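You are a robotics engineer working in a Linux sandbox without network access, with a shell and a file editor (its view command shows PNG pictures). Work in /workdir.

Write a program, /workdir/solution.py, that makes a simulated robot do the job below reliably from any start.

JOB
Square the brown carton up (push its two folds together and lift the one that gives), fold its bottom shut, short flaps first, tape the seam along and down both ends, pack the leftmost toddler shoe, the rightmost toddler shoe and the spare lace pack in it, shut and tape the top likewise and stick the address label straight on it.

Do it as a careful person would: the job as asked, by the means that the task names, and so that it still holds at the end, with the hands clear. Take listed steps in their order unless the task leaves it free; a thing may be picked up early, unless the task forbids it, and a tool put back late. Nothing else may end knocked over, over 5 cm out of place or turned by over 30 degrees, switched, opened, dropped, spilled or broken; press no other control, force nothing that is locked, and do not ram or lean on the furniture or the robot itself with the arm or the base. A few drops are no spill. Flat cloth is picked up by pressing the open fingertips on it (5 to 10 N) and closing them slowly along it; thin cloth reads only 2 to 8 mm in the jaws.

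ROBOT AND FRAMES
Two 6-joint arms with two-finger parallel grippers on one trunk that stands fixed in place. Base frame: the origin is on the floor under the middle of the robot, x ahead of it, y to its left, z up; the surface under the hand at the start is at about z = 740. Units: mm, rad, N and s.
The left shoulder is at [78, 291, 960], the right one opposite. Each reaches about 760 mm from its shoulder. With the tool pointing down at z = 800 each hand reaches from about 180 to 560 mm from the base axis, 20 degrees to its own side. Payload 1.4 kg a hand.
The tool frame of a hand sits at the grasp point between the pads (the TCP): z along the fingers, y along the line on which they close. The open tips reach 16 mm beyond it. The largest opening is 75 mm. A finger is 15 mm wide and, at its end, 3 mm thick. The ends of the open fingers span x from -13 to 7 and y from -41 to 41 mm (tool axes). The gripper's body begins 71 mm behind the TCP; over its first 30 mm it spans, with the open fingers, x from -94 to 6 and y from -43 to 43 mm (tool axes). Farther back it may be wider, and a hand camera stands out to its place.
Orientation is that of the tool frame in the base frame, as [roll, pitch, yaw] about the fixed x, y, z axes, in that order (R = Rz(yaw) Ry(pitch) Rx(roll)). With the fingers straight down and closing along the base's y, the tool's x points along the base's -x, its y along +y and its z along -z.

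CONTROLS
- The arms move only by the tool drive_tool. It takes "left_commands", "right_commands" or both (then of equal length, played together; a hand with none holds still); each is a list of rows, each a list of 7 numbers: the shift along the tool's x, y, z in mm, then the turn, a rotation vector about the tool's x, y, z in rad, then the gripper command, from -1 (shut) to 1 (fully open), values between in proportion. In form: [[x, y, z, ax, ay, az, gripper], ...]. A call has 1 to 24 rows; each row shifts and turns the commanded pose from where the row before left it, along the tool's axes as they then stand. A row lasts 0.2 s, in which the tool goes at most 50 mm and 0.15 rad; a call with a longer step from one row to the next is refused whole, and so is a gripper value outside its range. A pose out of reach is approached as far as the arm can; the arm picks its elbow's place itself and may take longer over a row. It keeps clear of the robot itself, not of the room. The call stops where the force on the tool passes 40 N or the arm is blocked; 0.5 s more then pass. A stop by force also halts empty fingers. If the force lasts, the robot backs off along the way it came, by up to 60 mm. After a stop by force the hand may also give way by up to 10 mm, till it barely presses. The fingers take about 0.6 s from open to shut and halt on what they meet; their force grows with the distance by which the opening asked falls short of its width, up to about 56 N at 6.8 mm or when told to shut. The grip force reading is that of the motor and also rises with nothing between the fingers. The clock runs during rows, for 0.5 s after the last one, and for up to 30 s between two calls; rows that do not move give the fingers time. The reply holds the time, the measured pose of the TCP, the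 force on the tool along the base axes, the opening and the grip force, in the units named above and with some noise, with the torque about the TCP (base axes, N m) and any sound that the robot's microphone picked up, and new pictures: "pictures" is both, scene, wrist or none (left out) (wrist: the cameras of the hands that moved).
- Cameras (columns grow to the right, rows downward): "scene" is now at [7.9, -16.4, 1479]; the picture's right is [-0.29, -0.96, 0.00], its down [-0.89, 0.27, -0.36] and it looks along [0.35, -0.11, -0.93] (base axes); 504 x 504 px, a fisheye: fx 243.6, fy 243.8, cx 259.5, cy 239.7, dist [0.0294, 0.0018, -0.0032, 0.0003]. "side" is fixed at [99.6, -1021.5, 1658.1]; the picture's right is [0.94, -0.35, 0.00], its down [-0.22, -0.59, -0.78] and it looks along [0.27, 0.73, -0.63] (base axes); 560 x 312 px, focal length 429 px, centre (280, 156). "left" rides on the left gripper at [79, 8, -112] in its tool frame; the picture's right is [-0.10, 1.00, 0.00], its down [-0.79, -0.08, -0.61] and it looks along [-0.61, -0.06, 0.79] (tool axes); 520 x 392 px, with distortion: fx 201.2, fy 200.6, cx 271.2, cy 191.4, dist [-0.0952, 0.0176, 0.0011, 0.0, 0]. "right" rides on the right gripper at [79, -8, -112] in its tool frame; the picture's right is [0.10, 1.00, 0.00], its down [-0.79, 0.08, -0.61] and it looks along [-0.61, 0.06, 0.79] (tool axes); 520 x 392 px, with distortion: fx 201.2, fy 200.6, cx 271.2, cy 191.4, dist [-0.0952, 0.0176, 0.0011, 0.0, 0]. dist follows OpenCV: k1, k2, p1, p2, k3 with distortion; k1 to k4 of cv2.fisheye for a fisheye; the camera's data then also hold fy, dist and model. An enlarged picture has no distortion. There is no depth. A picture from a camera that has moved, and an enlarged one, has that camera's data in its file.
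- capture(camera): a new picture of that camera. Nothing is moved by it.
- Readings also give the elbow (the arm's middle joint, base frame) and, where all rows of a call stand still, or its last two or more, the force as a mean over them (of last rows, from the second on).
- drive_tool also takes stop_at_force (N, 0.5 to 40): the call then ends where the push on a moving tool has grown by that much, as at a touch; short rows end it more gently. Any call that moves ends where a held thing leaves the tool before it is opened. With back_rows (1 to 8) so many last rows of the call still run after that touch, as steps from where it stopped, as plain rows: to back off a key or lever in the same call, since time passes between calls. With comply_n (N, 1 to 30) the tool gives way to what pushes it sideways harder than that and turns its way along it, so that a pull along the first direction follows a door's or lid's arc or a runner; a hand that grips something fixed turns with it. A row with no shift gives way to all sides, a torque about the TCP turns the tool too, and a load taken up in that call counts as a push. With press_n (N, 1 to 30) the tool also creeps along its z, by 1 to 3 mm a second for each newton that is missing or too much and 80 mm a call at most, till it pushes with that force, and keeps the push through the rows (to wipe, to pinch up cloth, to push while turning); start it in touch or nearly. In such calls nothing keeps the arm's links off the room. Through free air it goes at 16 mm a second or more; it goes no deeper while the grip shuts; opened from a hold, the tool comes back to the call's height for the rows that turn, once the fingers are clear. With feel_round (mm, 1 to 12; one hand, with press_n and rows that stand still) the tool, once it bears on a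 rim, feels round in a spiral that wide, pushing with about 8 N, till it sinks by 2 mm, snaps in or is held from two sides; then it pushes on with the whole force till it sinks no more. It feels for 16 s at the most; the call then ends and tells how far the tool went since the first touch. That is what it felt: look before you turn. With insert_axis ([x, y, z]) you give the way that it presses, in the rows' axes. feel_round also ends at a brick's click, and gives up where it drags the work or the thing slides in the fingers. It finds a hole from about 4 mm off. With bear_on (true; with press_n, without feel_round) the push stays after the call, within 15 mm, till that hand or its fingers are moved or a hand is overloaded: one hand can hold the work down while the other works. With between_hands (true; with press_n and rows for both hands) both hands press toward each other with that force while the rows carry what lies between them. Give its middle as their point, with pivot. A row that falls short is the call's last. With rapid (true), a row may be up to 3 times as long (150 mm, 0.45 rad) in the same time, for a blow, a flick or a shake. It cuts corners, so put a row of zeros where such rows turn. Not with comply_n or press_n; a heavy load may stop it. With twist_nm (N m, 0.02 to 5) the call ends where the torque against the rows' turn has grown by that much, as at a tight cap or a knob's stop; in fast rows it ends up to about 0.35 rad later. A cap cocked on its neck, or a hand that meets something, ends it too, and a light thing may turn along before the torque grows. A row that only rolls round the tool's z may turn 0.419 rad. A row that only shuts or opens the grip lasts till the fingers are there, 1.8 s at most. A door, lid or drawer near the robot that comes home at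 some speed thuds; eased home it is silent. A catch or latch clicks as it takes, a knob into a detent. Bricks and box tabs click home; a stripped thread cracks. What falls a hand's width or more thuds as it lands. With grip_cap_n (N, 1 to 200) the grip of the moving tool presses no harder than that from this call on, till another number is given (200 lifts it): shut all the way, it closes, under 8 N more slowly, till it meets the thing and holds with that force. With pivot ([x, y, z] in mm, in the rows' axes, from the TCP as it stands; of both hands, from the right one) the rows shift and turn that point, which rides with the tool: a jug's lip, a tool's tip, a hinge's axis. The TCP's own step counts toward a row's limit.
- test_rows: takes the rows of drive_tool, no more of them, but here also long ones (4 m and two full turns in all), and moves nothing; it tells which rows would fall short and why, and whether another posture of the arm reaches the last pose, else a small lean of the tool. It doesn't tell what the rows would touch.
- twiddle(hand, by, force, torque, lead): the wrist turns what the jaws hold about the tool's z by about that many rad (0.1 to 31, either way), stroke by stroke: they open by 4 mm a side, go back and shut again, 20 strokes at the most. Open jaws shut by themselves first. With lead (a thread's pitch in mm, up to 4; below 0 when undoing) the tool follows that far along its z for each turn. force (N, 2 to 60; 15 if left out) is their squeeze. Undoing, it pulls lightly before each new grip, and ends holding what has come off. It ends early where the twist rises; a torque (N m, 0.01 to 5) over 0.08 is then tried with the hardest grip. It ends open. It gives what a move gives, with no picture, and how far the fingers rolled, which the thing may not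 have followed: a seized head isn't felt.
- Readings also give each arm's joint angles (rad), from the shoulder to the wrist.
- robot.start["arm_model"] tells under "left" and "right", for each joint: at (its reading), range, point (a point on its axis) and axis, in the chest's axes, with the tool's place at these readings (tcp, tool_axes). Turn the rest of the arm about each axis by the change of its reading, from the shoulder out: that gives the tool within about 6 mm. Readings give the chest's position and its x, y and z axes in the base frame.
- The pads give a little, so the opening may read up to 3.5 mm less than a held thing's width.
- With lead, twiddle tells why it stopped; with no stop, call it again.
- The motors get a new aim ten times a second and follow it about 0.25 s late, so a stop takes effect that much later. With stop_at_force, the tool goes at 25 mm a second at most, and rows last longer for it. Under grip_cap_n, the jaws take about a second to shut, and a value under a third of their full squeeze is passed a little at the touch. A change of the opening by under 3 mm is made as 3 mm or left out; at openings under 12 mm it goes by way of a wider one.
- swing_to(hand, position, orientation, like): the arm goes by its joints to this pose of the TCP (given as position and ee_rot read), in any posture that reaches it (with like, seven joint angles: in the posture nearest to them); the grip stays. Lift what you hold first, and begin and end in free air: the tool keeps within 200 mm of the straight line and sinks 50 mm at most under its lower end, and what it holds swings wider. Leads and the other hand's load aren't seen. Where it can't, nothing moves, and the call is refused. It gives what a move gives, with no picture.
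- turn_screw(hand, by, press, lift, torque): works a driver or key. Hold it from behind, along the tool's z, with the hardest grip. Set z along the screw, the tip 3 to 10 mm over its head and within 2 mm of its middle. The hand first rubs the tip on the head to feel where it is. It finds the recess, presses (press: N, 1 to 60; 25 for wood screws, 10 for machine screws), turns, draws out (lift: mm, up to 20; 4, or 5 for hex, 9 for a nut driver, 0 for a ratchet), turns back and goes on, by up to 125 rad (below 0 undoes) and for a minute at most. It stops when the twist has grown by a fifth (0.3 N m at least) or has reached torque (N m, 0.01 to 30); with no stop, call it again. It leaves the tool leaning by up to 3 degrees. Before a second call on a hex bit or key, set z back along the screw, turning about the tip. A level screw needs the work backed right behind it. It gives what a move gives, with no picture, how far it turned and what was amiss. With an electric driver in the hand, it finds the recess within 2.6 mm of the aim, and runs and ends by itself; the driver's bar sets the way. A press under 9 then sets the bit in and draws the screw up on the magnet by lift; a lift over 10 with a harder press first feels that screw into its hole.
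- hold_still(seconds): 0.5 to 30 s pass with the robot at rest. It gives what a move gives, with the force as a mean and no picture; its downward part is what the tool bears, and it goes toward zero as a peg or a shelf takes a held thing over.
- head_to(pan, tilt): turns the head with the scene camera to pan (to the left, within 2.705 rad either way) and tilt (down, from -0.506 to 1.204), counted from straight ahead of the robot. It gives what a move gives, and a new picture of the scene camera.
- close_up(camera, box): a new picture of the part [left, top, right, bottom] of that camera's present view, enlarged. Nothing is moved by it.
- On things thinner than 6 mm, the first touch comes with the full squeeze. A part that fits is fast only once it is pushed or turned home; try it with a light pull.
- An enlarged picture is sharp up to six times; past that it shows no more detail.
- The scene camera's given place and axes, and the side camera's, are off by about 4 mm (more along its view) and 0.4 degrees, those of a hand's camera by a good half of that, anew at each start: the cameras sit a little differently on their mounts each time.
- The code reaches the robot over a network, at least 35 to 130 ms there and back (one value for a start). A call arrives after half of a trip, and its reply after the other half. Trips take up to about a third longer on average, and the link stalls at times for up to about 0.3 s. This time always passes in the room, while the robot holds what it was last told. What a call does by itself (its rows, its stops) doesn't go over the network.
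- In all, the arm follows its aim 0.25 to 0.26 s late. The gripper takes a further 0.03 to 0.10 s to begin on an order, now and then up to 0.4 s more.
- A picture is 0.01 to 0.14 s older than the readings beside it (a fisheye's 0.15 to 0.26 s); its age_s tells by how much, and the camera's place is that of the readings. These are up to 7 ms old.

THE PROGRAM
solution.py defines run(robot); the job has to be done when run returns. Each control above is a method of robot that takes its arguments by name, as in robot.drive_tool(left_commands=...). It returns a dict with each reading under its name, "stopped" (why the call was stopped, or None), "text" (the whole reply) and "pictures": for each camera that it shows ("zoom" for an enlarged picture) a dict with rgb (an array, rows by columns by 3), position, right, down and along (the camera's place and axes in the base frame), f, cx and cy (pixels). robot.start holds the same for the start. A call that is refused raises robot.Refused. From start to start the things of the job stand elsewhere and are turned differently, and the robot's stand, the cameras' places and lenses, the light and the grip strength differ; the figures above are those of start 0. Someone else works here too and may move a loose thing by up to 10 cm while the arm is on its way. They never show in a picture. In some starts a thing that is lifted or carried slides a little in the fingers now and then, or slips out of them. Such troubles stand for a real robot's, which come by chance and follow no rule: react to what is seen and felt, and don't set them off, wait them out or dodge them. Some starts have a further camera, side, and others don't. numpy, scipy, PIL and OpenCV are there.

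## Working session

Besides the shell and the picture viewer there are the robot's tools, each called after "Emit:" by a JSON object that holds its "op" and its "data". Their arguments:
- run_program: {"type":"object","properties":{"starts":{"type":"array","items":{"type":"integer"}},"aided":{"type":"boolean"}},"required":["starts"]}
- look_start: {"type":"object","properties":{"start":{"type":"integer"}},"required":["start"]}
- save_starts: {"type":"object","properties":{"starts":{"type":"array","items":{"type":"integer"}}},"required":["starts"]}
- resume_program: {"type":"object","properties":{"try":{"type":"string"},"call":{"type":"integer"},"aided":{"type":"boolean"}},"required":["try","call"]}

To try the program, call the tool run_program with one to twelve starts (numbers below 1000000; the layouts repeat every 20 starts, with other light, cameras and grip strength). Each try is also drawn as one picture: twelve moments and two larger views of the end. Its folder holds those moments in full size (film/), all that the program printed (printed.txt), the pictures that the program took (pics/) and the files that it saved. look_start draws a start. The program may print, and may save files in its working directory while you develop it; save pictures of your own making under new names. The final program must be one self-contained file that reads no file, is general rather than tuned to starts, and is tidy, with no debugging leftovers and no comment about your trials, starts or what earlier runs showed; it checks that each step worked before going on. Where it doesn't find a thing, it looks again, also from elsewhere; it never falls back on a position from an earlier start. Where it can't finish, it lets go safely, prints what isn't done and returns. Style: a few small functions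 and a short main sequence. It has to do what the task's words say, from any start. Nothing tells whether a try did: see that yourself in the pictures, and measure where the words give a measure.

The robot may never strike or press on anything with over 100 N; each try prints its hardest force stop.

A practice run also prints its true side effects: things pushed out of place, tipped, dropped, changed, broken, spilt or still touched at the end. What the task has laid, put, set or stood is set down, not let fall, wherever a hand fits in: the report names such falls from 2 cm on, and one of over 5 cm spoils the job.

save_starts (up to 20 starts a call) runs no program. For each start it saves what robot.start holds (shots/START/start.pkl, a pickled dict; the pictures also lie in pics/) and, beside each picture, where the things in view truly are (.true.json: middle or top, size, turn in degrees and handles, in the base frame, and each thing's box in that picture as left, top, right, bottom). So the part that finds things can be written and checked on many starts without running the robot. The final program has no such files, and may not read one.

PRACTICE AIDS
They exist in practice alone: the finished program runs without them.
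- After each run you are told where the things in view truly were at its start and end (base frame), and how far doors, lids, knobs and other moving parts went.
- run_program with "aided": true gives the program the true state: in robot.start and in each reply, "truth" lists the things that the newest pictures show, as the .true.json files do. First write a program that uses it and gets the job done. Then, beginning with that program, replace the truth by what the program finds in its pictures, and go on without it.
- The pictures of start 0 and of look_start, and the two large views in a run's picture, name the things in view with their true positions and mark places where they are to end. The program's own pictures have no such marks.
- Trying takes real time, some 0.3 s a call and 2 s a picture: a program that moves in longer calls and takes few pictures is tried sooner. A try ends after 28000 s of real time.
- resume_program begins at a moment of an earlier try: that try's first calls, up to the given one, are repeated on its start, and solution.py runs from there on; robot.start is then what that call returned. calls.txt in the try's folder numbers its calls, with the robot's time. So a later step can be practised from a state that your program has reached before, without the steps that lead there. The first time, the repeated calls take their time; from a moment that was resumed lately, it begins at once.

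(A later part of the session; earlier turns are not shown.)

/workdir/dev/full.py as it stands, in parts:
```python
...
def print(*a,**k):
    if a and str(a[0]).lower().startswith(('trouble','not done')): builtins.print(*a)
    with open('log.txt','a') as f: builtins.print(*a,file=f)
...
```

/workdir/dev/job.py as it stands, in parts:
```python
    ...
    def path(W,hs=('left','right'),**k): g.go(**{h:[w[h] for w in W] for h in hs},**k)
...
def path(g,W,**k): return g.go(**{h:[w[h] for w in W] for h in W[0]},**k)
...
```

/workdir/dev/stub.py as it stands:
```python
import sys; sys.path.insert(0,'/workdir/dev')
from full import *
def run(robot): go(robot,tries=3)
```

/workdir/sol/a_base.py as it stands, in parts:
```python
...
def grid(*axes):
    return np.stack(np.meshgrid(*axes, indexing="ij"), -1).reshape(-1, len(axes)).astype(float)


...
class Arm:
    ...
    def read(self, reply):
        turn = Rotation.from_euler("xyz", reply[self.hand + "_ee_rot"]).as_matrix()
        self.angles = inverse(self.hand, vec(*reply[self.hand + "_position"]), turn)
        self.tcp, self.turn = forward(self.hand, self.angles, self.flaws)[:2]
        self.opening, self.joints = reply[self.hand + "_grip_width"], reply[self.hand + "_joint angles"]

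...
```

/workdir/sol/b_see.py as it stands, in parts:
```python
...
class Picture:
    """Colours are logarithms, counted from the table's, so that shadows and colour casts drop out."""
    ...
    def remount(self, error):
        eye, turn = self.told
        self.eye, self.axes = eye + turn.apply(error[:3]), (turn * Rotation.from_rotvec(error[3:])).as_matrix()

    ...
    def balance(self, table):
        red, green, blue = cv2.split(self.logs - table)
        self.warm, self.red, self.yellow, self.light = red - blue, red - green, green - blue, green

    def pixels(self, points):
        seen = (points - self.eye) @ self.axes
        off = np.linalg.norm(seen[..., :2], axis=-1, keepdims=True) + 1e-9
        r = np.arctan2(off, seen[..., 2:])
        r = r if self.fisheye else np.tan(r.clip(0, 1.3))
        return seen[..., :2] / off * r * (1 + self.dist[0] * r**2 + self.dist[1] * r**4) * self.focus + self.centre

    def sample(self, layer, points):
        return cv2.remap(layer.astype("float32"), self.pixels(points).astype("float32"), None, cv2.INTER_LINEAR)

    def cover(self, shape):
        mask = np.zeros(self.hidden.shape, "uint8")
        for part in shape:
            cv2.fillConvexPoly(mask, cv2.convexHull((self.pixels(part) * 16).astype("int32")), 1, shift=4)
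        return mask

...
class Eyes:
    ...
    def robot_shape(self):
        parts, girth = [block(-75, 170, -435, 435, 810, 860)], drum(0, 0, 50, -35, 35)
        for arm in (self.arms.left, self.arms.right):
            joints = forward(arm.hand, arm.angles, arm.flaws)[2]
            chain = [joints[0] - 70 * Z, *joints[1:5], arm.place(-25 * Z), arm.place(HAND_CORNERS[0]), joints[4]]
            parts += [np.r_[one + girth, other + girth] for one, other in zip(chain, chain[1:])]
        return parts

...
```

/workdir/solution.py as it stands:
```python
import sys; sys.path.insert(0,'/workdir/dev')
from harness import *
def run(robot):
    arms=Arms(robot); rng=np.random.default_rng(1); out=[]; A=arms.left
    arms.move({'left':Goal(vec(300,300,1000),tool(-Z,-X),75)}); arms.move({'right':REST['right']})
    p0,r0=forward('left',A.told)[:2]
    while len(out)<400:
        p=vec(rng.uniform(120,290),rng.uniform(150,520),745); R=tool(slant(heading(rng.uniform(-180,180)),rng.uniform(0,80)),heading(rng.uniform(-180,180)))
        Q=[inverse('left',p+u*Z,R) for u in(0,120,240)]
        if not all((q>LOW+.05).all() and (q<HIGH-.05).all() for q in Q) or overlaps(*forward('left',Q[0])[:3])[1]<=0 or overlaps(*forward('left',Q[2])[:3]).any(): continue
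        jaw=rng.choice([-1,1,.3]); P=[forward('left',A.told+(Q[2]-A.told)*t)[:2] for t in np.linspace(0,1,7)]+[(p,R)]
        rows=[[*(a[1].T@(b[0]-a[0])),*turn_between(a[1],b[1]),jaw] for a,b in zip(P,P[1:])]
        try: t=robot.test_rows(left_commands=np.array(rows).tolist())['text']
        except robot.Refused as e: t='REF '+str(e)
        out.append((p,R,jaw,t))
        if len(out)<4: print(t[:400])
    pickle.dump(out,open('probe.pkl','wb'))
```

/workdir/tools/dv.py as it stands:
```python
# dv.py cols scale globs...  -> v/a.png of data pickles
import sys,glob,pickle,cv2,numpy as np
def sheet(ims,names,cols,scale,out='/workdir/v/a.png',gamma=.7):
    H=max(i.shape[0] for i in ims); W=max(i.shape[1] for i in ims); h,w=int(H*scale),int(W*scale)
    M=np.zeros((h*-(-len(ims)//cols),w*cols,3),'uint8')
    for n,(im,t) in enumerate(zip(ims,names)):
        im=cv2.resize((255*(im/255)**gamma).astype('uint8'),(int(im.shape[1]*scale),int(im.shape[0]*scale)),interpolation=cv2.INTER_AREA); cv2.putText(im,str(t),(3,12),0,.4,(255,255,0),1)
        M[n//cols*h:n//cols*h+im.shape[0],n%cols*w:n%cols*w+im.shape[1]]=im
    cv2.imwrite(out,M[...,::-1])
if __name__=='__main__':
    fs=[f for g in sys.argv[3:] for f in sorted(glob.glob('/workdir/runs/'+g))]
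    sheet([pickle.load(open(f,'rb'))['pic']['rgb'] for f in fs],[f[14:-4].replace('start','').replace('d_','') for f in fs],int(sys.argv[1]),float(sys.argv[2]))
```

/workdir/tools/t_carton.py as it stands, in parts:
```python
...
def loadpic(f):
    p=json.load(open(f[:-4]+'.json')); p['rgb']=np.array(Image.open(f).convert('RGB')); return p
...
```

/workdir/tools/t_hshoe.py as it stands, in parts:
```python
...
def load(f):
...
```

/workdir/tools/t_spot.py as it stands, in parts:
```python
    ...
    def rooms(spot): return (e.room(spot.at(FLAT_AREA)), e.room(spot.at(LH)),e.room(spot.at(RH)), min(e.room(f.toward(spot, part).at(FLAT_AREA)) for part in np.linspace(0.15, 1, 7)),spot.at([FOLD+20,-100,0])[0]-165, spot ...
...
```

```bash
cd /workdir; cp dev/stub.py solution.py
```

```text
(no output)
```

Emit:
{"op": "run_program", "data": {"starts": [169,172,173,176,177,174], "aided": true}}

```text
start 169: the program ran to its end; ended at 240 s after 150 calls; force stops 1, the hardest at 44 N; side effects: none; picture: runs/103_start169/film.png
truly, at the start (base frame, mm): toddler shoe middle [691.0, -25.0, 771.0], turned -150.0 degrees; brown carton inside top [324.0, -48.0, 828.0], turned -142.0 degrees; toddler shoe middle [583.0, -84.0, 771.0], turned -173.0 degrees; spare lace pack middle [580.0, 84.0, 754.0], turned -132.0 degrees; address label middle [711.0, -232.0, 815.0], turned -180.0 degrees; brown carton back top flap middle [277.0, -262.0, 752.0], turned to 0.0 degrees (shut 90.0, open 0.0); brown carton left bottom flap middle [323.0, 9.0, 749.0], turned to 0.0 degrees (shut 90.0, open 0.0); brown carton front bottom flap middle [293.0, -9.0, 742.0], turned to 0.0 degrees (shut 90.0, open 0.0); brown carton back wall middle [219.0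, -188.0, 752.0], turned to 178.0 degrees (shut 90.0, open 0.0); brown carton front top flap middle [410.0, -156.0, 742.0], turned to 0.0 degrees (shut 90.0, open 0.0); brown carton left top flap middle [435.0, -131.0, 749.0], turned to 0.0 degrees (shut 90.0, open 0.0); brown carton left wall middle [379.0, -61.0, 749.0], turned to 2.0 degrees (shut 90.0, open 0.0); brown carton back bottom flap middle [160.0, -115.0, 752.0], turned to 0.0 degrees (shut 90.0, open 0.0); red tape gun middle [248.0, -510.0, 769.0], turned 21.0 degrees; label feeder middle [711.0, -258.0, 777.0], turned -180.0 degrees
truly, at the end (base frame, mm): toddler shoe middle [691.0, -25.0, 771.0], turned -150.0 degrees; brown carton inside top [349.0, 214.0, 88.0], turned 40.0 degrees; toddler shoe middle [583.0, -84.0, 771.0], turned -173.0 degrees; spare lace pack middle [580.0, 84.0, 754.0], turned -132.0 degrees; address label middle [711.0, -232.0, 815.0], turned -180.0 degrees; red tape gun middle [248.0, -510.0, 769.0], turned 21.0 degrees; shoe wipe middle [-86.0, -610.0, 747.0], its own corners [[-87.0, -600.0, 749.0], [-92.0, -610.0, 744.0], [-84.0, -622.0, 746.0], [-80.0, -615.0, 741.0]], 49% lying open
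truly, parts that move: brown carton back top flap turns from 90 (shut) to 0 (open) degrees: 0 at the start, 0 to 0.7 on the way, 0.6 at the end; brown carton left bottom flap turns from 90 (shut) to 0 (open) degrees: 0 at the start, 0 to 2.1 on the way, 0.1 at the end; brown carton front bottom flap turns from 90 (shut) to 0 (open) degrees: 0 at the start, -1.8 to 1 on the way, 0.2 at the end; brown carton back wall turns from 90 (shut) to 0 (open) degrees: 178 at the start, 74.1 to 178 on the way, 178 at the end; brown carton front top flap turns from 90 (shut) to 0 (open) degrees: 0 at the start, 0 to 0.9 on the way, -0 at the end; brown carton left top flap turns from 90 (shut) to 0 (open) degrees: 0 at the start, -0.1 to 0.9 on the way, 0.4 at the end; brown carton left wall turns from 90 (shut) to 0 (open) degrees: 2 at the start, 2 to 105.9 on the way, 2 at the end; brown carton back bottom flap turns from 90 (shut) to 0 (open) degrees: 0 at the start, 0 to 0.9 on the way, 0.9 at the end
Trouble: stopped in row 10 (left hand): the force on the tool passed its limit at 44 N (the readings are from after the stop); the commanded pose is now the measured one
Trouble: the flat carton can't be found
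Trouble: the flat carton can't be found
Trouble: the flat carton can't be found
TROUBLE the flat carton can't be found

start 172: the program ran to its end; ended at 1339 s after 718 calls; force stops 0; side effects: none; picture: runs/103_start172/film.png
truly, at the start (base frame, mm): toddler shoe middle [754.0, 61.0, 771.0], turned -154.0 degrees; brown carton inside top [477.0, -117.0, 828.0], turned -149.0 degrees; toddler shoe middle [647.0, -16.0, 771.0], turned -147.0 degrees; spare lace pack middle [623.0, 146.0, 754.0], turned -81.0 degrees; address label middle [765.0, -127.0, 815.0], turned -135.0 degrees; brown carton back bottom flap middle [306.0, -163.0, 752.0], turned to 0.0 degrees (shut 90.0, open 0.0); brown carton right bottom flap middle [278.0, -184.0, 745.0], turned to -0.0 degrees (shut 90.0, open 0.0); brown carton back wall middle [354.0, -243.0, 752.0], turned to 178.0 degrees (shut 90.0, open 0.0); brown carton front bottom flap middle [451.0, -75.0, 742.0], turned to 0.0 degrees (shut 90.0, open 0.0); brown carton back top flap middle [403.0, -324.0, 752.0], turned to 0.0 degrees (shut 90.0, open 0.0); brown carton left bottom flap middle [483.0, -60.0, 749.0], turned to 0.0 degrees (shut 90.0, open 0.0); brown carton left wall middle [530.0, -137.0, 749.0], turned to 2.0 degrees (shut 90.0, open 0.0); brown carton front top flap middle [548.0, -236.0, 742.0], turned to 0.0 degrees (shut 90.0, open 0.0); brown carton left top flap middle [576.0, -214.0, 749.0], turned to 0.0 degrees (shut 90.0, open 0.0); red tape gun middle [231.0, -458.0, 769.0], turned 11.0 degrees
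truly, at the end (base frame, mm): brown carton middle [365.0, -241.0, 792.0], turned 133.0 degrees; toddler shoe middle [484.0, -191.0, 779.0], turned -144.0 degrees; brown carton inside top [429.0, -182.0, 748.0], turned 133.0 degrees; toddler shoe middle [437.0, -239.0, 779.0], turned -139.0 degrees; spare lace pack middle [485.0, -234.0, 793.0], turned -47.0 degrees; address label middle [409.0, -199.0, 846.0], turned -127.0 degrees; red tape gun middle [232.0, -463.0, 769.0], turned 12.0 degrees; shoe wipe middle [-50.0, -538.0, 747.0], its own corners [[-51.0, -528.0, 749.0], [-56.0, -539.0, 744.0], [-48.0, -550.0, 746.0], [-44.0, -543.0, 741.0]], 49% lying open; yellow tub middle [-21.0, -700.0, 767.0], turned -58.0 degrees; brown carton front top flap middle [397.0, -212.0, 843.0], turned to 89.5 degrees (shut 90.0, open 0.0)
truly, parts that move: brown carton back bottom flap turns from 90 (shut) to 0 (open) degrees: 0 at the start, -28.2 to 90.3 on the way, 90 at the end; brown carton right bottom flap turns from 90 (shut) to 0 (open) degrees: -0 at the start, -2.9 to 160.5 on the way, 89.7 at the end; brown carton back wall turns from 90 (shut) to 0 (open) degrees: 178 at the start, 45 to 178 on the way, 90.7 at the end; brown carton front bottom flap turns from 90 (shut) to 0 (open) degrees: 0 at the start, -0.9 to 90 on the way, 90 at the end; brown carton back top flap turns from 90 (shut) to 0 (open) degrees: 0 at the start, -1.8 to 90.3 on the way, 90.2 at the end; brown carton left bottom flap turns from 90 (shut) to 0 (open) degrees: 0 at the start, 0 to 158.9 on the way, 89.7 at the end; brown carton left wall turns from 90 (shut) to 0 (open) degrees: 2 at the start, 2 to 135 on the way, 89.3 at the end; brown carton front top flap turns from 90 (shut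) to 0 (open) degrees: 0 at the start, 0 to 89.6 on the way, 89.5 at the end
Trouble: stopped in row 11 (left hand): the held thing left the tool; the commanded pose is now the measured one

start 173: the program ran to its end; ended at 288 s after 168 calls; force stops 1, the hardest at 150 N; side effects: none; picture: runs/103_start173/film.png
truly, at the start (base frame, mm): brown carton middle [396.0, 23.0, 742.0], turned -75.0 degrees; toddler shoe middle [363.0, 347.0, 771.0], turned -113.0 degrees; brown carton inside top [353.0, 11.0, 828.0], turned -75.0 degrees; toddler shoe middle [344.0, 223.0, 771.0], turned -93.0 degrees; spare lace pack middle [221.0, 252.0, 754.0], turned 59.0 degrees; address label middle [562.0, 134.0, 815.0], turned -97.0 degrees; brown carton left bottom flap middle [300.0, 33.0, 749.0], turned to 0.0 degrees (shut 90.0, open 0.0); brown carton front bottom flap middle [305.0, -2.0, 742.0], turned to 0.0 degrees (shut 90.0, open 0.0); brown carton left wall middle [387.0, 57.0, 749.0], turned to 2.0 degrees (shut 90.0, open 0.0); brown carton back bottom flap middle [349.0, -166.0, 752.0], turned to 0.0 degrees (shut 90.0, open 0.0); brown carton right bottom flap middle [362.0, -199.0, 745.0], turned to -0.0 degrees (shut 90.0, open 0.0); brown carton back wall middle [440.0, -142.0, 752.0], turned to 178.0 degrees (shut 90.0, open 0.0); brown carton left top flap middle [474.0, 80.0, 749.0], turned to 0.0 degrees (shut 90.0, open 0.0); brown carton right wall middle [449.0, -176.0, 745.0], turned to 2.0 degrees (shut 90.0, open 0.0); brown carton front top flap middle [487.0, 47.0, 742.0], turned to 0.0 degrees (shut 90.0, open 0.0); brown carton back top flap middle [530.0, -118.0, 752.0], turned to 0.0 degrees (shut 90.0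, open 0.0)
truly, at the end (base frame, mm): toddler shoe middle [363.0, 347.0, 771.0], turned -113.0 degrees; brown carton inside top [287.0, -65.0, 828.0], turned -95.0 degrees; toddler shoe middle [344.0, 223.0, 771.0], turned -93.0 degrees; spare lace pack middle [221.0, 252.0, 754.0], turned 59.0 degrees; address label middle [562.0, 134.0, 815.0], turned -97.0 degrees; brown carton right bottom flap middle [231.0, -188.0, 828.0], turned to -0.0 degrees (shut 90.0, open 0.0); brown carton right wall middle [321.0, -196.0, 828.0], turned to 86.0 degrees (shut 90.0, open 0.0); brown carton left bottom flap middle [252.0, 55.0, 829.0], turned to -0.5 degrees (shut 90.0, open 0.0); shoe wipe middle [378.0, -657.0, 747.0], its own corners [[369.0, -652.0, 749.0], [375.0, -662.0, 744.0], [388.0, -664.0, 746.0], [385.0, -656.0, 741.0]], 49% lying open; brown carton back bottom flap middle [237.0, -72.0, 915.0], turned to 0.4 degrees (shut 90.0, open 0.0); brown carton left wall middle [341.0, 47.0, 829.0], turned to 86.0 degrees (shut 90.0, open 0.0)
truly, parts that move: brown carton left bottom flap turns from 90 (shut) to 0 (open) degrees: 0 at the start, -0.5 to 0.1 on the way, -0.5 at the end; brown carton front bottom flap turns from 90 (shut) to 0 (open) degrees: 0 at the start, 0 to 0.1 on the way, 0.1 at the end; brown carton left wall turns from 90 (shut) to 0 (open) degrees: 2 at the start, 2 to 135 on the way, 86 at the end; brown carton back bottom flap turns from 90 (shut) to 0 (open) degrees: 0 at the start, 0 to 0.4 on the way, 0.4 at the end; brown carton right bottom flap turns from 90 (shut) to 0 (open) degrees: -0 at the start, -0 to -0 on the way, -0 at the end; brown carton back wall turns from 90 (shut) to 0 (open) degrees: 178 at the start, 45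 to 178 on the way, 94 at the end; brown carton left top flap turns from 90 (shut) to 0 (open) degrees: 0 at the start, -0.8 to 0.1 on the way, -0.3 at the end; brown carton right wall turns from 90 (shut) to 0 (open) degrees: 2 at the start, 2 to 135 on the way, 86 at the end
Trouble: stopped in row 19 (left hand): the force on the tool passed its limit at 150 N (the readings are from after the stop); the commanded pose is now the measured one
Trouble: stopped in row 11 (left hand): the arm was blocked (forearm on something outside); the commanded pose is now the measured one
Trouble: stopped in row 11 (left hand): the arm was blocked (forearm on something outside); the commanded pose is now the measured one
Trouble: stopped in row 3 (left hand): the arm was blocked (forearm on something outside); the commanded pose is now the measured one
Trouble: stopped in row 2 (left hand): the arm was blocked (forearm on something outside); the commanded pose is now the measured one
TROUBLE stopped in row 2 (left hand): the arm was blocked (forearm on something outside); the commanded pose is now the measured one

start 176: the program ran to its end; ended at 1113 s after 637 calls; force stops 1, the hardest at 74 N; side effects: none; picture: runs/103_start176/film.png
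truly, at the start (base frame, mm): toddler shoe middle [535.0, 156.0, 771.0], turned -134.0 degrees; brown carton inside top [360.0, -90.0, 828.0], turned -109.0 degrees; toddler shoe middle [468.0, 67.0, 771.0], turned -128.0 degrees; spare lace pack middle [369.0, 140.0, 754.0], turned 39.0 degrees; address label middle [669.0, -21.0, 815.0], turned -131.0 degrees; brown carton back bottom flap middle [258.0, -235.0, 752.0], turned to 0.0 degrees (shut 90.0, open 0.0); brown carton front bottom flap middle [313.0, -74.0, 742.0], turned to 0.0 degrees (shut 90.0, open 0.0); brown carton back wall middle [347.0, -265.0, 752.0], turned to 178.0 degrees (shut 90.0, open 0.0); brown carton right bottom flap middle [251.0, -269.0, 745.0], turned to -0.0 degrees (shut 90.0, open 0.0); brown carton left bottom flap middle [328.0, -42.0, 749.0], turned to 0.0 degrees (shut 90.0, open 0.0); brown carton right wall middle [336.0, -298.0, 745.0], turned to 2.0 degrees (shut 90.0, open 0.0); brown carton left wall middle [413.0, -71.0, 749.0], turned to 2.0 degrees (shut 90.0, open 0.0); brown carton back top flap middle [436.0, -295.0, 752.0], turned to 0.0 degrees (shut 90.0, open 0.0); brown carton front top flap middle [491.0, -134.0, 742.0], turned to 0.0 degrees (shut 90.0, open 0.0); brown carton right top flap middle [421.0, -327.0, 745.0], turned to -0.0 degrees (shut 90.0, open 0.0); brown carton left top flap middle [498.0, -100.0, 749.0], turned to 0.0 degrees (shut 90.0, open 0.0)
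truly, at the end (base frame, mm): brown carton middle [364.0, -153.0, 792.0], turned 135.0 degrees; toddler shoe middle [484.0, -99.0, 779.0], turned -134.0 degrees; brown carton inside top [425.0, -92.0, 748.0], turned 135.0 degrees; toddler shoe middle [435.0, -150.0, 779.0], turned -137.0 degrees; spare lace pack middle [483.0, -141.0, 789.0], turned -44.0 degrees; address label middle [398.0, -125.0, 845.0], turned -132.0 degrees; red tape gun middle [198.0, -552.0, 769.0], turned 36.0 degrees; shoe wipe middle [52.0, -703.0, 747.0], its own corners [[47.0, -695.0, 749.0], [47.0, -706.0, 744.0], [59.0, -714.0, 746.0], [60.0, -706.0, 741.0]], 49% lying open; brown carton right wall middle [339.0, -5.0, 792.0], turned to 89.2 degrees (shut 90.0, open 0.0); brown carton right top flap middle [369.0, -35.0, 837.0], turned to 93.1 degrees (shut 90.0, open 0.0)
truly, parts that move: brown carton back bottom flap turns from 90 (shut) to 0 (open) degrees: 0 at the start, -29.8 to 90.3 on the way, 90 at the end; brown carton front bottom flap turns from 90 (shut) to 0 (open) degrees: 0 at the start, 0 to 90 on the way, 90 at the end; brown carton back wall turns from 90 (shut) to 0 (open) degrees: 178 at the start, 45 to 178 on the way, 90.8 at the end; brown carton right bottom flap turns from 90 (shut) to 0 (open) degrees: -0 at the start, -1.4 to 160.2 on the way, 89.7 at the end; brown carton left bottom flap turns from 90 (shut) to 0 (open) degrees: 0 at the start, 0 to 159.3 on the way, 89.7 at the end; brown carton right wall turns from 90 (shut) to 0 (open) degrees: 2 at the start, 2 to 135 on the way, 89.2 at the end; brown carton left wall turns from 90 (shut) to 0 (open) degrees: 2 at the start, 2 to 135 on the way, 89.2 at the end; brown carton back top flap turns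 from 90 (shut) to 0 (open) degrees: 0 at the start, -3.9 to 90.3 on the way, 90.2 at the end
Trouble: stopped in row 8 (left hand): the force on the tool passed its limit at 74 N (the readings are from after the stop); the commanded pose is now the measured one

start 177: the program ran to its end; ended at 1207 s after 650 calls; force stops 0; side effects: none; picture: runs/103_start177/film.png
truly, at the start (base frame, mm): toddler shoe middle [548.0, 229.0, 771.0], turned -100.0 degrees; brown carton inside top [427.0, -40.0, 828.0], turned -103.0 degrees; toddler shoe middle [527.0, 142.0, 771.0], turned -106.0 degrees; spare lace pack middle [382.0, 179.0, 754.0], turned -106.0 degrees; address label middle [692.0, 143.0, 815.0], turned -103.0 degrees; brown carton front bottom flap middle [379.0, -28.0, 742.0], turned to 0.0 degrees (shut 90.0, open 0.0); brown carton back bottom flap middle [340.0, -194.0, 752.0], turned to 0.0 degrees (shut 90.0, open 0.0); brown carton left bottom flap middle [391.0, 5.0, 749.0], turned to 0.0 degrees (shut 90.0, open 0.0); brown carton left wall middle [479.0, -16.0, 749.0], turned to 2.0 degrees (shut 90.0, open 0.0); brown carton back wall middle [431.0, -215.0, 752.0], turned to 178.0 degrees (shut 90.0, open 0.0); brown carton front top flap middle [562.0, -72.0, 742.0], turned to 0.0 degrees (shut 90.0, open 0.0); brown carton left top flap middle [566.0, -37.0, 749.0], turned to 0.0 degrees (shut 90.0, open 0.0); brown carton back top flap middle [522.0, -237.0, 752.0], turned to 0.0 degrees (shut 90.0, open 0.0)
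truly, at the end (base frame, mm): brown carton middle [367.0, -244.0, 792.0], turned 133.0 degrees; toddler shoe middle [488.0, -196.0, 779.0], turned -138.0 degrees; brown carton inside top [431.0, -186.0, 748.0], turned 133.0 degrees; toddler shoe middle [438.0, -243.0, 779.0], turned -141.0 degrees; address label middle [400.0, -212.0, 846.0], turned -136.0 degrees; brown carton front top flap middle [399.0, -215.0, 844.0], turned to 89.4 degrees (shut 90.0, open 0.0)
truly, parts that move: brown carton front bottom flap turns from 90 (shut) to 0 (open) degrees: 0 at the start, -1.5 to 90.3 on the way, 90 at the end; brown carton back bottom flap turns from 90 (shut) to 0 (open) degrees: 0 at the start, -28.3 to 90.4 on the way, 90 at the end; brown carton left bottom flap turns from 90 (shut) to 0 (open) degrees: 0 at the start, 0 to 158.8 on the way, 89.7 at the end; brown carton left wall turns from 90 (shut) to 0 (open) degrees: 2 at the start, 2 to 135 on the way, 89.2 at the end; brown carton back wall turns from 90 (shut) to 0 (open) degrees: 178 at the start, 45 to 178 on the way, 90.8 at the end; brown carton front top flap turns from 90 (shut) to 0 (open) degrees: 0 at the start, -0.2 to 89.6 on the way, 89.4 at the end; brown carton left top flap turns from 90 (shut) to 0 (open) degrees: 0 at the start, -2 to 97.8 on the way, 89.9 at the end; brown carton back top flap turns from 90 (shut) to 0 (open) degrees: 0 at the start, -1.2 to 90.3 on the way, 90.2 at the end

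start 174: the program ran to its end; ended at 775 s after 444 calls; force stops 3, the hardest at 82 N; side effects: toddler right on the floor; toddler right was dropped, not set down; toddler shoe was let fall 88 cm into its place; picture: runs/103_start174/film.png
truly, at the start (base frame, mm): brown carton middle [395.0, -25.0, 742.0], turned -96.0 degrees; toddler shoe middle [419.0, 314.0, 771.0], turned -83.0 degrees; brown carton inside top [351.0, -20.0, 828.0], turned -96.0 degrees; toddler shoe middle [484.0, 159.0, 771.0], turned -104.0 degrees; spare lace pack middle [309.0, 202.0, 754.0], turned -87.0 degrees; address label middle [638.0, 111.0, 815.0], turned -89.0 degrees; brown carton front bottom flap middle [302.0, -15.0, 742.0], turned to 0.0 degrees (shut 90.0, open 0.0); brown carton left bottom flap middle [309.0, 19.0, 749.0], turned to 0.0 degrees (shut 90.0, open 0.0); brown carton back bottom flap middle [284.0, -184.0, 752.0], turned to 0.0 degrees (shut 90.0, open 0.0); brown carton left wall middle [399.0, 10.0, 749.0], turned to 2.0 degrees (shut 90.0, open 0.0); brown carton back wall middle [377.0, -194.0, 752.0], turned to 178.0 degrees (shut 90.0, open 0.0); brown carton left top flap middle [488.0, 0.0, 749.0], turned to 0.0 degrees (shut 90.0, open 0.0); brown carton front top flap middle [488.0, -35.0, 742.0], turned to 0.0 degrees (shut 90.0, open 0.0); brown carton back top flap middle [470.0, -204.0, 752.0], turned to 0.0 degrees (shut 90.0, open 0.0); label feeder middle [664.0, 112.0, 777.0], turned -89.0 degrees
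truly, at the end (base frame, mm): brown carton middle [356.0, -124.0, 792.0], turned 136.0 degrees; toddler shoe middle [467.0, -68.0, 779.0], turned -133.0 degrees; brown carton inside top [416.0, -61.0, 748.0], turned 136.0 degrees; toddler shoe middle [164.0, 388.0, 24.0], turned 21.0 degrees; spare lace pack middle [309.0, 202.0, 754.0], turned -87.0 degrees; address label middle [639.0, 111.0, 815.0], turned -90.0 degrees; brown carton right top flap middle [327.0, 25.0, 882.0], turned to 1.2 degrees (shut 90.0, open 0.0); brown carton right wall middle [326.0, 26.0, 792.0], turned to 87.8 degrees (shut 90.0, open 0.0); brown carton back top flap middle [472.0, 6.0, 886.0], turned to -0.6 degrees (shut 90.0, open 0.0); red tape gun middle [489.0, -473.0, 769.0], turned 84.0 degrees; brown carton right bottom flap middle [358.0, -3.0, 746.0], turned to 90.0 degrees (shut 90.0, open 0.0); shoe wipe middle [392.0, -705.0, 747.0], its own corners [[383.0, -699.0, 749.0], [388.0, -710.0, 744.0], [402.0, -712.0, 746.0], [400.0, -704.0, 741.0]], 49% lying open
truly, parts that move: brown carton front bottom flap turns from 90 (shut) to 0 (open) degrees: 0 at the start, 0 to 90.4 on the way, 90.2 at the end; brown carton left bottom flap turns from 90 (shut) to 0 (open) degrees: 0 at the start, 0 to 162.7 on the way, 90 at the end; brown carton back bottom flap turns from 90 (shut) to 0 (open) degrees: 0 at the start, -28.1 to 90.3 on the way, 90.2 at the end; brown carton left wall turns from 90 (shut) to 0 (open) degrees: 2 at the start, 2 to 135 on the way, 87.8 at the end; brown carton back wall turns from 90 (shut) to 0 (open) degrees: 178 at the start, 45 to 178 on the way, 92.2 at the end; brown carton left top flap turns from 90 (shut) to 0 (open) degrees: 0 at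 the start, -1.6 to 1 on the way, -0.5 at the end; brown carton front top flap turns from 90 (shut) to 0 (open) degrees: 0 at the start, -0.1 to 2.1 on the way, 1.3 at the end; brown carton back top flap turns from 90 (shut) to 0 (open) degrees: 0 at the start, -1 to 2 on the way, -0.6 at the end
Trouble: stopped in row 5 (left hand): the held thing left the tool; the commanded pose is now the measured one
Trouble: stopped in row 6 (left hand): the held thing left the tool; the commanded pose is now the measured one
Trouble: stopped in row 1 (left hand): the force on the tool passed its limit at 40 N (the readings are from after the stop); the commanded pose is now the measured one
Trouble: stopped in row 13 (left hand): the force on the tool passed its limit at 51 N (the readings are from after the stop); the commanded pose is now the measured one
Trouble: stopped in row 11 (left hand): the force on the tool passed its limit at 82 N (the readings are from after the stop); the commanded pose is now the measured one
TROUBLE stopped in row 11 (left hand): the force on the tool passed its limit at 82 N (the readings are from after the stop); the commanded pose is now the measured one
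```

```bash
cd /workdir; for k in 169 173; do echo "--- $k"; grep -v '^#' runs/103_start$k/log.txt | cut -c1-170 | head -24; done; python3 -c "
import pickle;R=pickle.load(open('looks/rooms.pkl','rb'));print([(k,[round(float(x)) for x in R[k]]) for k in (9,13,14,16)])"
```

```text
--- 169
   corner 673.0 218.0 740.0 -60
== 0look_round: call 9 t6
   left -0.0 0.4 -0.1 0.7 0.2 2.7 -3.1 -4.6 3.0 1.2 -1.3 0.94
== 1calibrate: call 26 t32
   right 0.7 1.1 0.1 -0.5 0.5 -0.6 -8.4 -4.2 -15.4 0.5 -3.1 0.94
== 2calibrate: call 44 t63
   span 16.5 -22.872558210925547
   ! 75 stopped in row 10 (left hand): the force on the tool passed its limit at 44 N (the readings are from after the stop); the commanded pose is now the me
Trouble: stopped in row 10 (left hand): the force on the tool passed its limit at 44 N (the readings are from after the stop); the commanded pose is now the measured one
   ! 94 heard: thud
   z flat carton (116,247,740,-59)  q0.34/0.00
   z flat carton (117,247,740,-58)  q0.35/0.00
   l flat carton (79,320,740,-162)  q0.26/0.69
   z flat carton (117,247,740,-58)  q0.35/0.00
   l flat carton (80,192,740,-104)  q0.19/0.55
   z flat carton (117,247,740,-58)  q0.34/0.00
   l flat carton (1108,78,740,-26)  q0.28/0.00
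Trouble: the flat carton can't be found
   z flat carton (117,246,740,-58)  q0.34/0.00
   z flat carton (117,246,740,-58)  q0.34/0.00
   l flat carton (79,318,740,-161)  q0.27/0.70
   z flat carton (116,247,740,-58)  q0.35/0.00
   l flat carton (81,196,740,-105)  q0.19/0.55
   z flat carton (117,246,740,-58)  q0.34/0.00
--- 173
   corner 521.0 468.0 740.0 -74
== 0look_round: call 9 t6
   left -0.8 2.1 -0.1 1.1 0.7 -2.3 5.9 -13.3 14.6 1.4 -0.8 0.94
== 1calibrate: call 26 t32
   right 1.1 0.8 0.0 2.3 -0.3 -1.1 18.1 -12.3 -11.0 1.3 -0.9 0.95
== 2calibrate: call 44 t62
   ! 81 stopped in row 19 (left hand): the force on the tool passed its limit at 150 N (the readings are from after the stop); the commanded pose is now the m
Trouble: stopped in row 19 (left hand): the force on the tool passed its limit at 150 N (the readings are from after the stop); the commanded pose is now the measured one
   span 16.5 -22.429208393860165
   box (331,-74,829,-95) th86 
== 3square_up: call 119 t232
   ! 121 the left forearm leant on something, up to 20 N stopped in row 11 (left hand): the arm was blocked (forearm on something outside); the commanded pose 
Trouble: stopped in row 11 (left hand): the arm was blocked (forearm on something outside); the commanded pose is now the measured one
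    > (331,-74,828,-95) th87 
   ! 123 the left forearm leant on something, up to 7 N
   ! 124 the left forearm leant on something, up to 7 N
   ! 125 the left forearm leant on something, up to 37 N hardest press of base, trunk or arm so far: 36 N
   ! 126 the left forearm leant on something, up to 36 N hardest press of base, trunk or arm so far: 36 N
   ! 128 hardest press of base, trunk or arm so far: 36 N
   ! 129 hardest press of base, trunk or arm so far: 36 N
   ! 130 hardest press of base, trunk or arm so far: 36 N
   ! 131 hardest press of base, trunk or arm so far: 36 N
   ! 133 the left forearm leant on something, up to 51 N hardest press of base, trunk or arm so far: 50 N stopped in row 11 (left hand): the arm was blocked (f
Trouble: stopped in row 11 (left hand): the arm was blocked (forearm on something outside); the commanded pose is now the measured one
[(9, [659, 214, 740, -56]), (13, [212, 438, 740, -6]), (14, [290, 415, 740, -11]), (16, [415, 315, 740, -40])]
```

View /workdir/runs/103_start169/film.png

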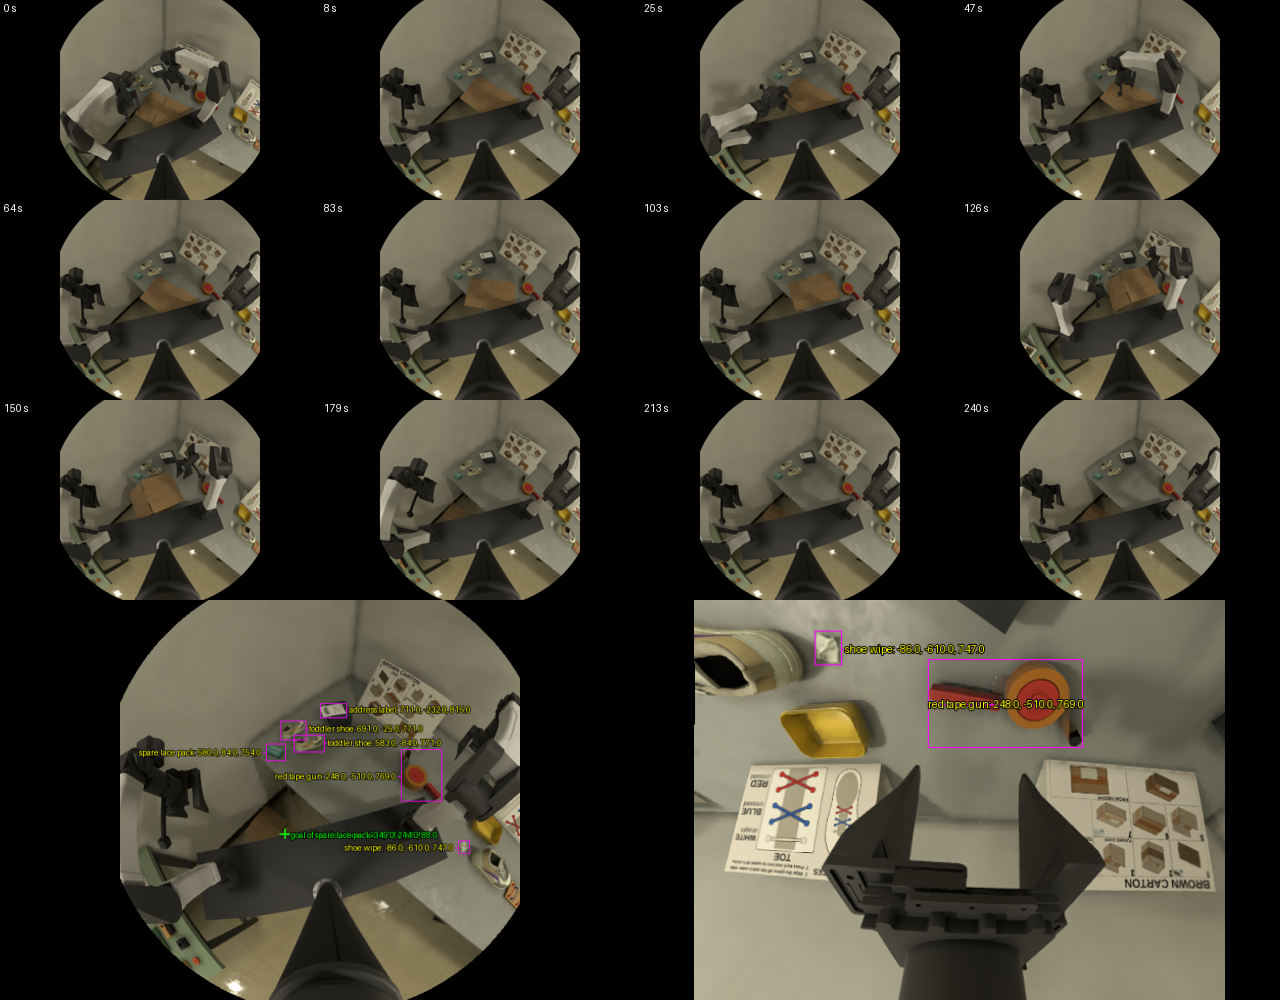

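```bash
cd /workdir; ls runs/103_start173/pics | head -12 | tr '\n' ' '; sed -n 1,10p runs/103_start173/calls.txt | cut -c1-110; for f in runs/09[7-9]*/log.txt runs/10*/log.txt; do k=${f#*start}; k=${k%/*}; echo -n "$((k%20)) $k $(grep -h '^   corner' $f)|"; done | tr '|' '\n' | sort -n | awk 'NF>3{printf "%s/%s:(%d,%d,%d) ",$1,$2,$4,$5,$7}'; python3 -c "
import pickle;R=pickle.load(open('looks/rooms.pkl','rb'));L=pickle.load(open('looks/layouts.pkl','rb'));print();print([(k,[round(float(x)) for x in (R[k][0],R[k][1],R[k][3])],round(L[k]['flat'][0][2]+90-R[k][3])) for k in range(20)])"; ls tools
```

```text
000_left.json 000_left.png 000_right.json 000_right.png 000_scene.json 000_scene.png 000_side.json 000_side.png 001_scene.json 001_scene.png 002_scene.json 002_scene.png 1 1.4 s head_to
2 2.7 s head_to
3 6.1 s drive_tool
4 6.3 s close_up
5 6.6 s close_up
6 6.8 s close_up
7 7.0 s close_up
8 7.5 s close_up
9 8.0 s close_up
10 8.1 s close_up
0/120:(418,343,-36) 0/140:(419,352,-36) 1/121:(477,339,-32) 2/142:(498,204,-52) 6/126:(483,271,-41) 6/126:(483,271,-41) 6/146:(486,274,-41) 6/166:(488,274,-42) 8/128:(602,151,-59) 9/109:(680,222,-60) 9/129:(669,219,-59) 9/149:(670,218,-58) 9/169:(673,218,-60) 10/150:(446,442,-34) 12/132:(707,294,-58) 12/132:(707,294,-58) 12/152:(707,294,-57) 12/172:(698,293,-57) 13/113:(212,438,-6) 13/153:(213,442,-6) 13/173:(521,468,-74) 14/174:(284,399,-9) 16/176:(422,346,-35) 17/177:(374,384,-13) 
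[(0, [422, 355, -36], 0), (1, [477, 339, -32], -26), (2, [487, 211, -51], -2), (3, [470, 404, -32], 20), (4, [603, 260, -54], -1), (5, [548, 190, -49], 0), (6, [485, 279, -41], 24), (7, [534, 289, -44], -1), (8, [595, 148, -58], -1), (9, [659, 214, -56], 4), (10, [455, 441, -34], 22), (11, [601, 194, -56], -1), (12, [703, 301, -58], -1), (13, [212, 438, -6], 21), (14, [290, 415, -11], 5), (15, [586, 366, -46], 26), (16, [415, 315, -40], 21), (17, [371, 393, -13], 0), (18, [271, 477, -8], 18), (19, [383, 393, -14], -16)]
__pycache__
build.py
dry.py
dv.py
e
ed.py
handerr.py
layouts.py
lint.py
maps.py
mont.py
pv.py
t_all.py
t_box.py
t_cal.py
t_cal10.py
t_cal2.py
t_cal3.py
t_cal4.py
t_cal5.py
t_cal6.py
t_cal7.py
t_cal8.py
t_cal9.py
t_carton.py
t_corner.py
t_flat.py
t_gun.py
t_held.py
t_hshoe.py
t_label.py
t_map.py
t_pack.py
t_pinch.py
t_plan.py
t_roller.py
t_see.py
t_spot.py
t_tape.py
t_wshoe.py
tb.py
```

```bash
cd /workdir; cat tools/t_corner.py; cat > tools/t_wall.py <<'E'
"survey views of the runs"
import sys; sys.path.insert(0,'/workdir/tools')
from t_hshoe import *
ROOMS=pickle.load(open('/workdir/looks/rooms.pkl','rb'))
def views():
    done=set()
    for run in sorted(glob.glob('/workdir/runs/09[7-9]*')+glob.glob('/workdir/runs/1*'))[::-1]:
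        k=int(run.split('start')[1]); ck=run+'/ck_0look_round.pkl'
        if k in done or not os.path.exists(ck): continue
        with open(ck,'rb') as h: pickle.load(h); n,l,r,e,_=pickle.load(h)
        Z_=sorted(glob.glob(run+'/pics/0[01]*_zoom.png')); best=None
        for f in Z_[:10]:
            p=Picture(loadpic(f)); p.remount(e['errors']['scene']); c=np.linalg.norm(p.pixels(vec(480,100,TABLE))-p.centre)
            if not best or c<best[0]: best=(c,p,f)
        if best[0]>25: continue
        p=best[1]; p.balance(e['table']); E=Eyes.__new__(Eyes); E.arms=types.SimpleNamespace(left=l,right=r); p.hidden=p.cover(E.robot_shape())>0; p.rgb=loadpic(best[2])['rgb']; p.e=e; done.add(k)
        yield k,p
if __name__=='__main__':
    O=[]
    for k,p in views():
        if k in map(int,sys.argv[1:]):
            M=grid(range(900,100,-2),range(600,-200,-2),[TABLE]).reshape(400,400,3); g=lambda a,s:np.dstack([(np.clip(p.sample(a,M)/s,-1,1)*127+128).astype('uint8')]*3)
            O.append(np.vstack([p.sample(p.rgb,M).astype('uint8'),g(p.red,7),g(p.warm,20)]))
    Image.fromarray(np.hstack(O)).save('/workdir/v/a.png')
E
python3 tools/t_wall.py 173 169 176 153
```

```text
import sys; sys.path.insert(0,'dev')
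from full import *
from dv import sheet
have={}
for run in sorted(glob.glob('runs/*')):
    f=sorted(glob.glob(run+'/d_00*_shoe.pkl'))
    if f: have.setdefault(int(run.split('start')[1])%20,{})[run.split('start')[1]]=f[0]
G=grid(range(1000,100,-4),range(700,-500,-4),[740]).reshape(225,300,3); ims=[]; R={}
def one(pic,st):
    E=Eyes.__new__(Eyes); E.arms=types.SimpleNamespace(left=Arm('left',st),right=Arm('right',st))
    p=Picture(pic); p.balance(p.table_colour(MAP[105:205, 90:240])); p.hidden=p.cover(E.robot_shape())>0; return p,table_corner(p,np.array([(*t[1][:2],740) for t in things(k)[:3]]))
for k in range(20):
    st=pickle.load(open('shots/%d/start.pkl'%k,'rb')); pic=st['pictures']['scene']; p,F=one(pic,st); o=[F]
    for f in list(have.get(k,{}).values()):
        d=pickle.load(open(f,'rb')); pic=d['pic']
        for h in SIDE: st[h+'_position']=d['arms'][h][0]; st[h+'_ee_rot']=Rotation.from_matrix(d['arms'][h][1]).as_euler('xyz')
        p,F=one(pic,st); o.append(F)
    print(k,*['(%d,%d,%d)'%(*F.origin[:2],F.deg) for F in o]); R[k]=(*F.origin,F.deg)
    im=p.sample(pic['rgb'],G); im=(255*(im/np.percentile(im,99.5)).clip(0,1)).astype('uint8'); P=F.at([(800,0,0),(0,0,0),(0,-900,0)])
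    cv2.polylines(im,[np.c_[(700-P[:,1])/4,(1000-P[:,0])/4].round().astype('int32')],False,(0,255,0)); ims.append(im)
sheet(ims,list(map(str,range(20))),5,1); R[5]=(548,190,740,-49); R[14]=(290,415,740,-11); R[16]=(415,315,740,-40); pickle.dump(R,open('looks/rooms.pkl','wb'))Traceback (most recent call last):
  File "/workdir/tools/t_wall.py", line 24, in <module>
    Image.fromarray(np.hstack(O)).save('/workdir/v/a.png')
                    ~~~~~~~~~^^^
    return _nx.concatenate(arrs, 1, dtype=dtype, casting=casting)
           ~~~~~~~~~~~~~~~^^^^^^^^^^^^^^^^^^^^^^^^^^^^^^^^^^^^^^^
ValueError: need at least one array to concatenate
```

View /workdir/v/a.png

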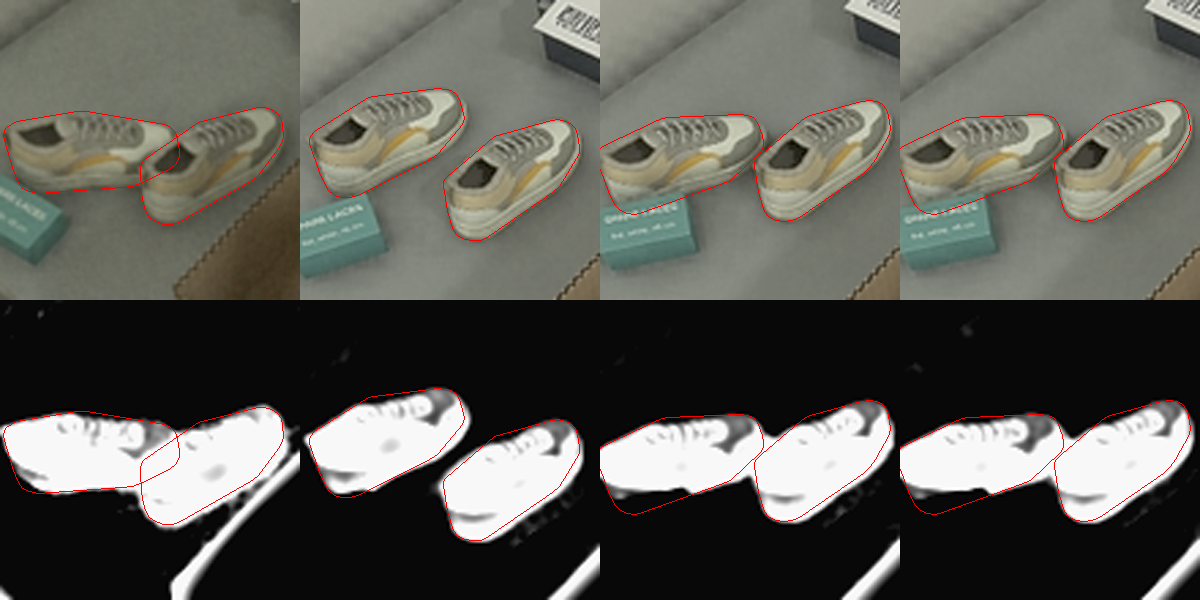

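```bash
cd /workdir; ls runs/103_start173/pics/*.png | head -14 | xargs -n1 basename | tr '\n' ' '; ls runs/103_start173/ | head -20 | tr '\n' ' '; ls runs/103_start172/pics/*.png | wc -l; ls runs/103_start172/pics/*.png | head -12| xargs -n1 basename | tr '\n' ' '
```

```text
000_left.png 000_right.png 000_scene.png 000_side.png 001_scene.png 002_scene.png 004_zoom.png 005_zoom.png 006_zoom.png 007_zoom.png 008_zoom.png 009_zoom.png 011_zoom.png 013_left.png calls.txt ck_0look_round.pkl ck_1calibrate.pkl ck_2calibrate.pkl ck_3square_up.pkl d_004_shoe.pkl d_005_lacepack.pkl d_006_label.pkl d_007_tapegun.pkl d_010_flatcarton.pkl d_026_flatcarton.pkl d_027_flatcarton.pkl d_044_flatcarton.pkl d_045_flatcarton.pkl d_055_flatcarton.pkl d_065_flatcarton.pkl d_075_flatcarton.pkl d_094_flatcarton.pkl d_102_flatcarton.pkl d_119_box.pkl 132
000_left.png 000_right.png 000_scene.png 000_side.png 001_scene.png 002_scene.png 004_zoom.png 005_zoom.png 006_zoom.png 007_zoom.png 008_zoom.png 009_zoom.png 
```

```bash
cd /workdir; python3 - <<'E'
s=open('tools/t_wall.py').read()
i=s.index("        Z_=sorted"); j=s.index("        p=best[1]; ")
s=s[:i]+"""        f=run+'/pics/%03d_zoom.png'%(n-1)
        if not os.path.exists(f) or not e.get('corner'): continue
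        p=Picture(loadpic(f)); p.remount(e['errors']['scene']); best=(0,p,f)
"""+s[j:]
open('tools/t_wall.py','w').write(s)
E
python3 tools/t_wall.py 173 169 176 153
```

```text
(no output)
```

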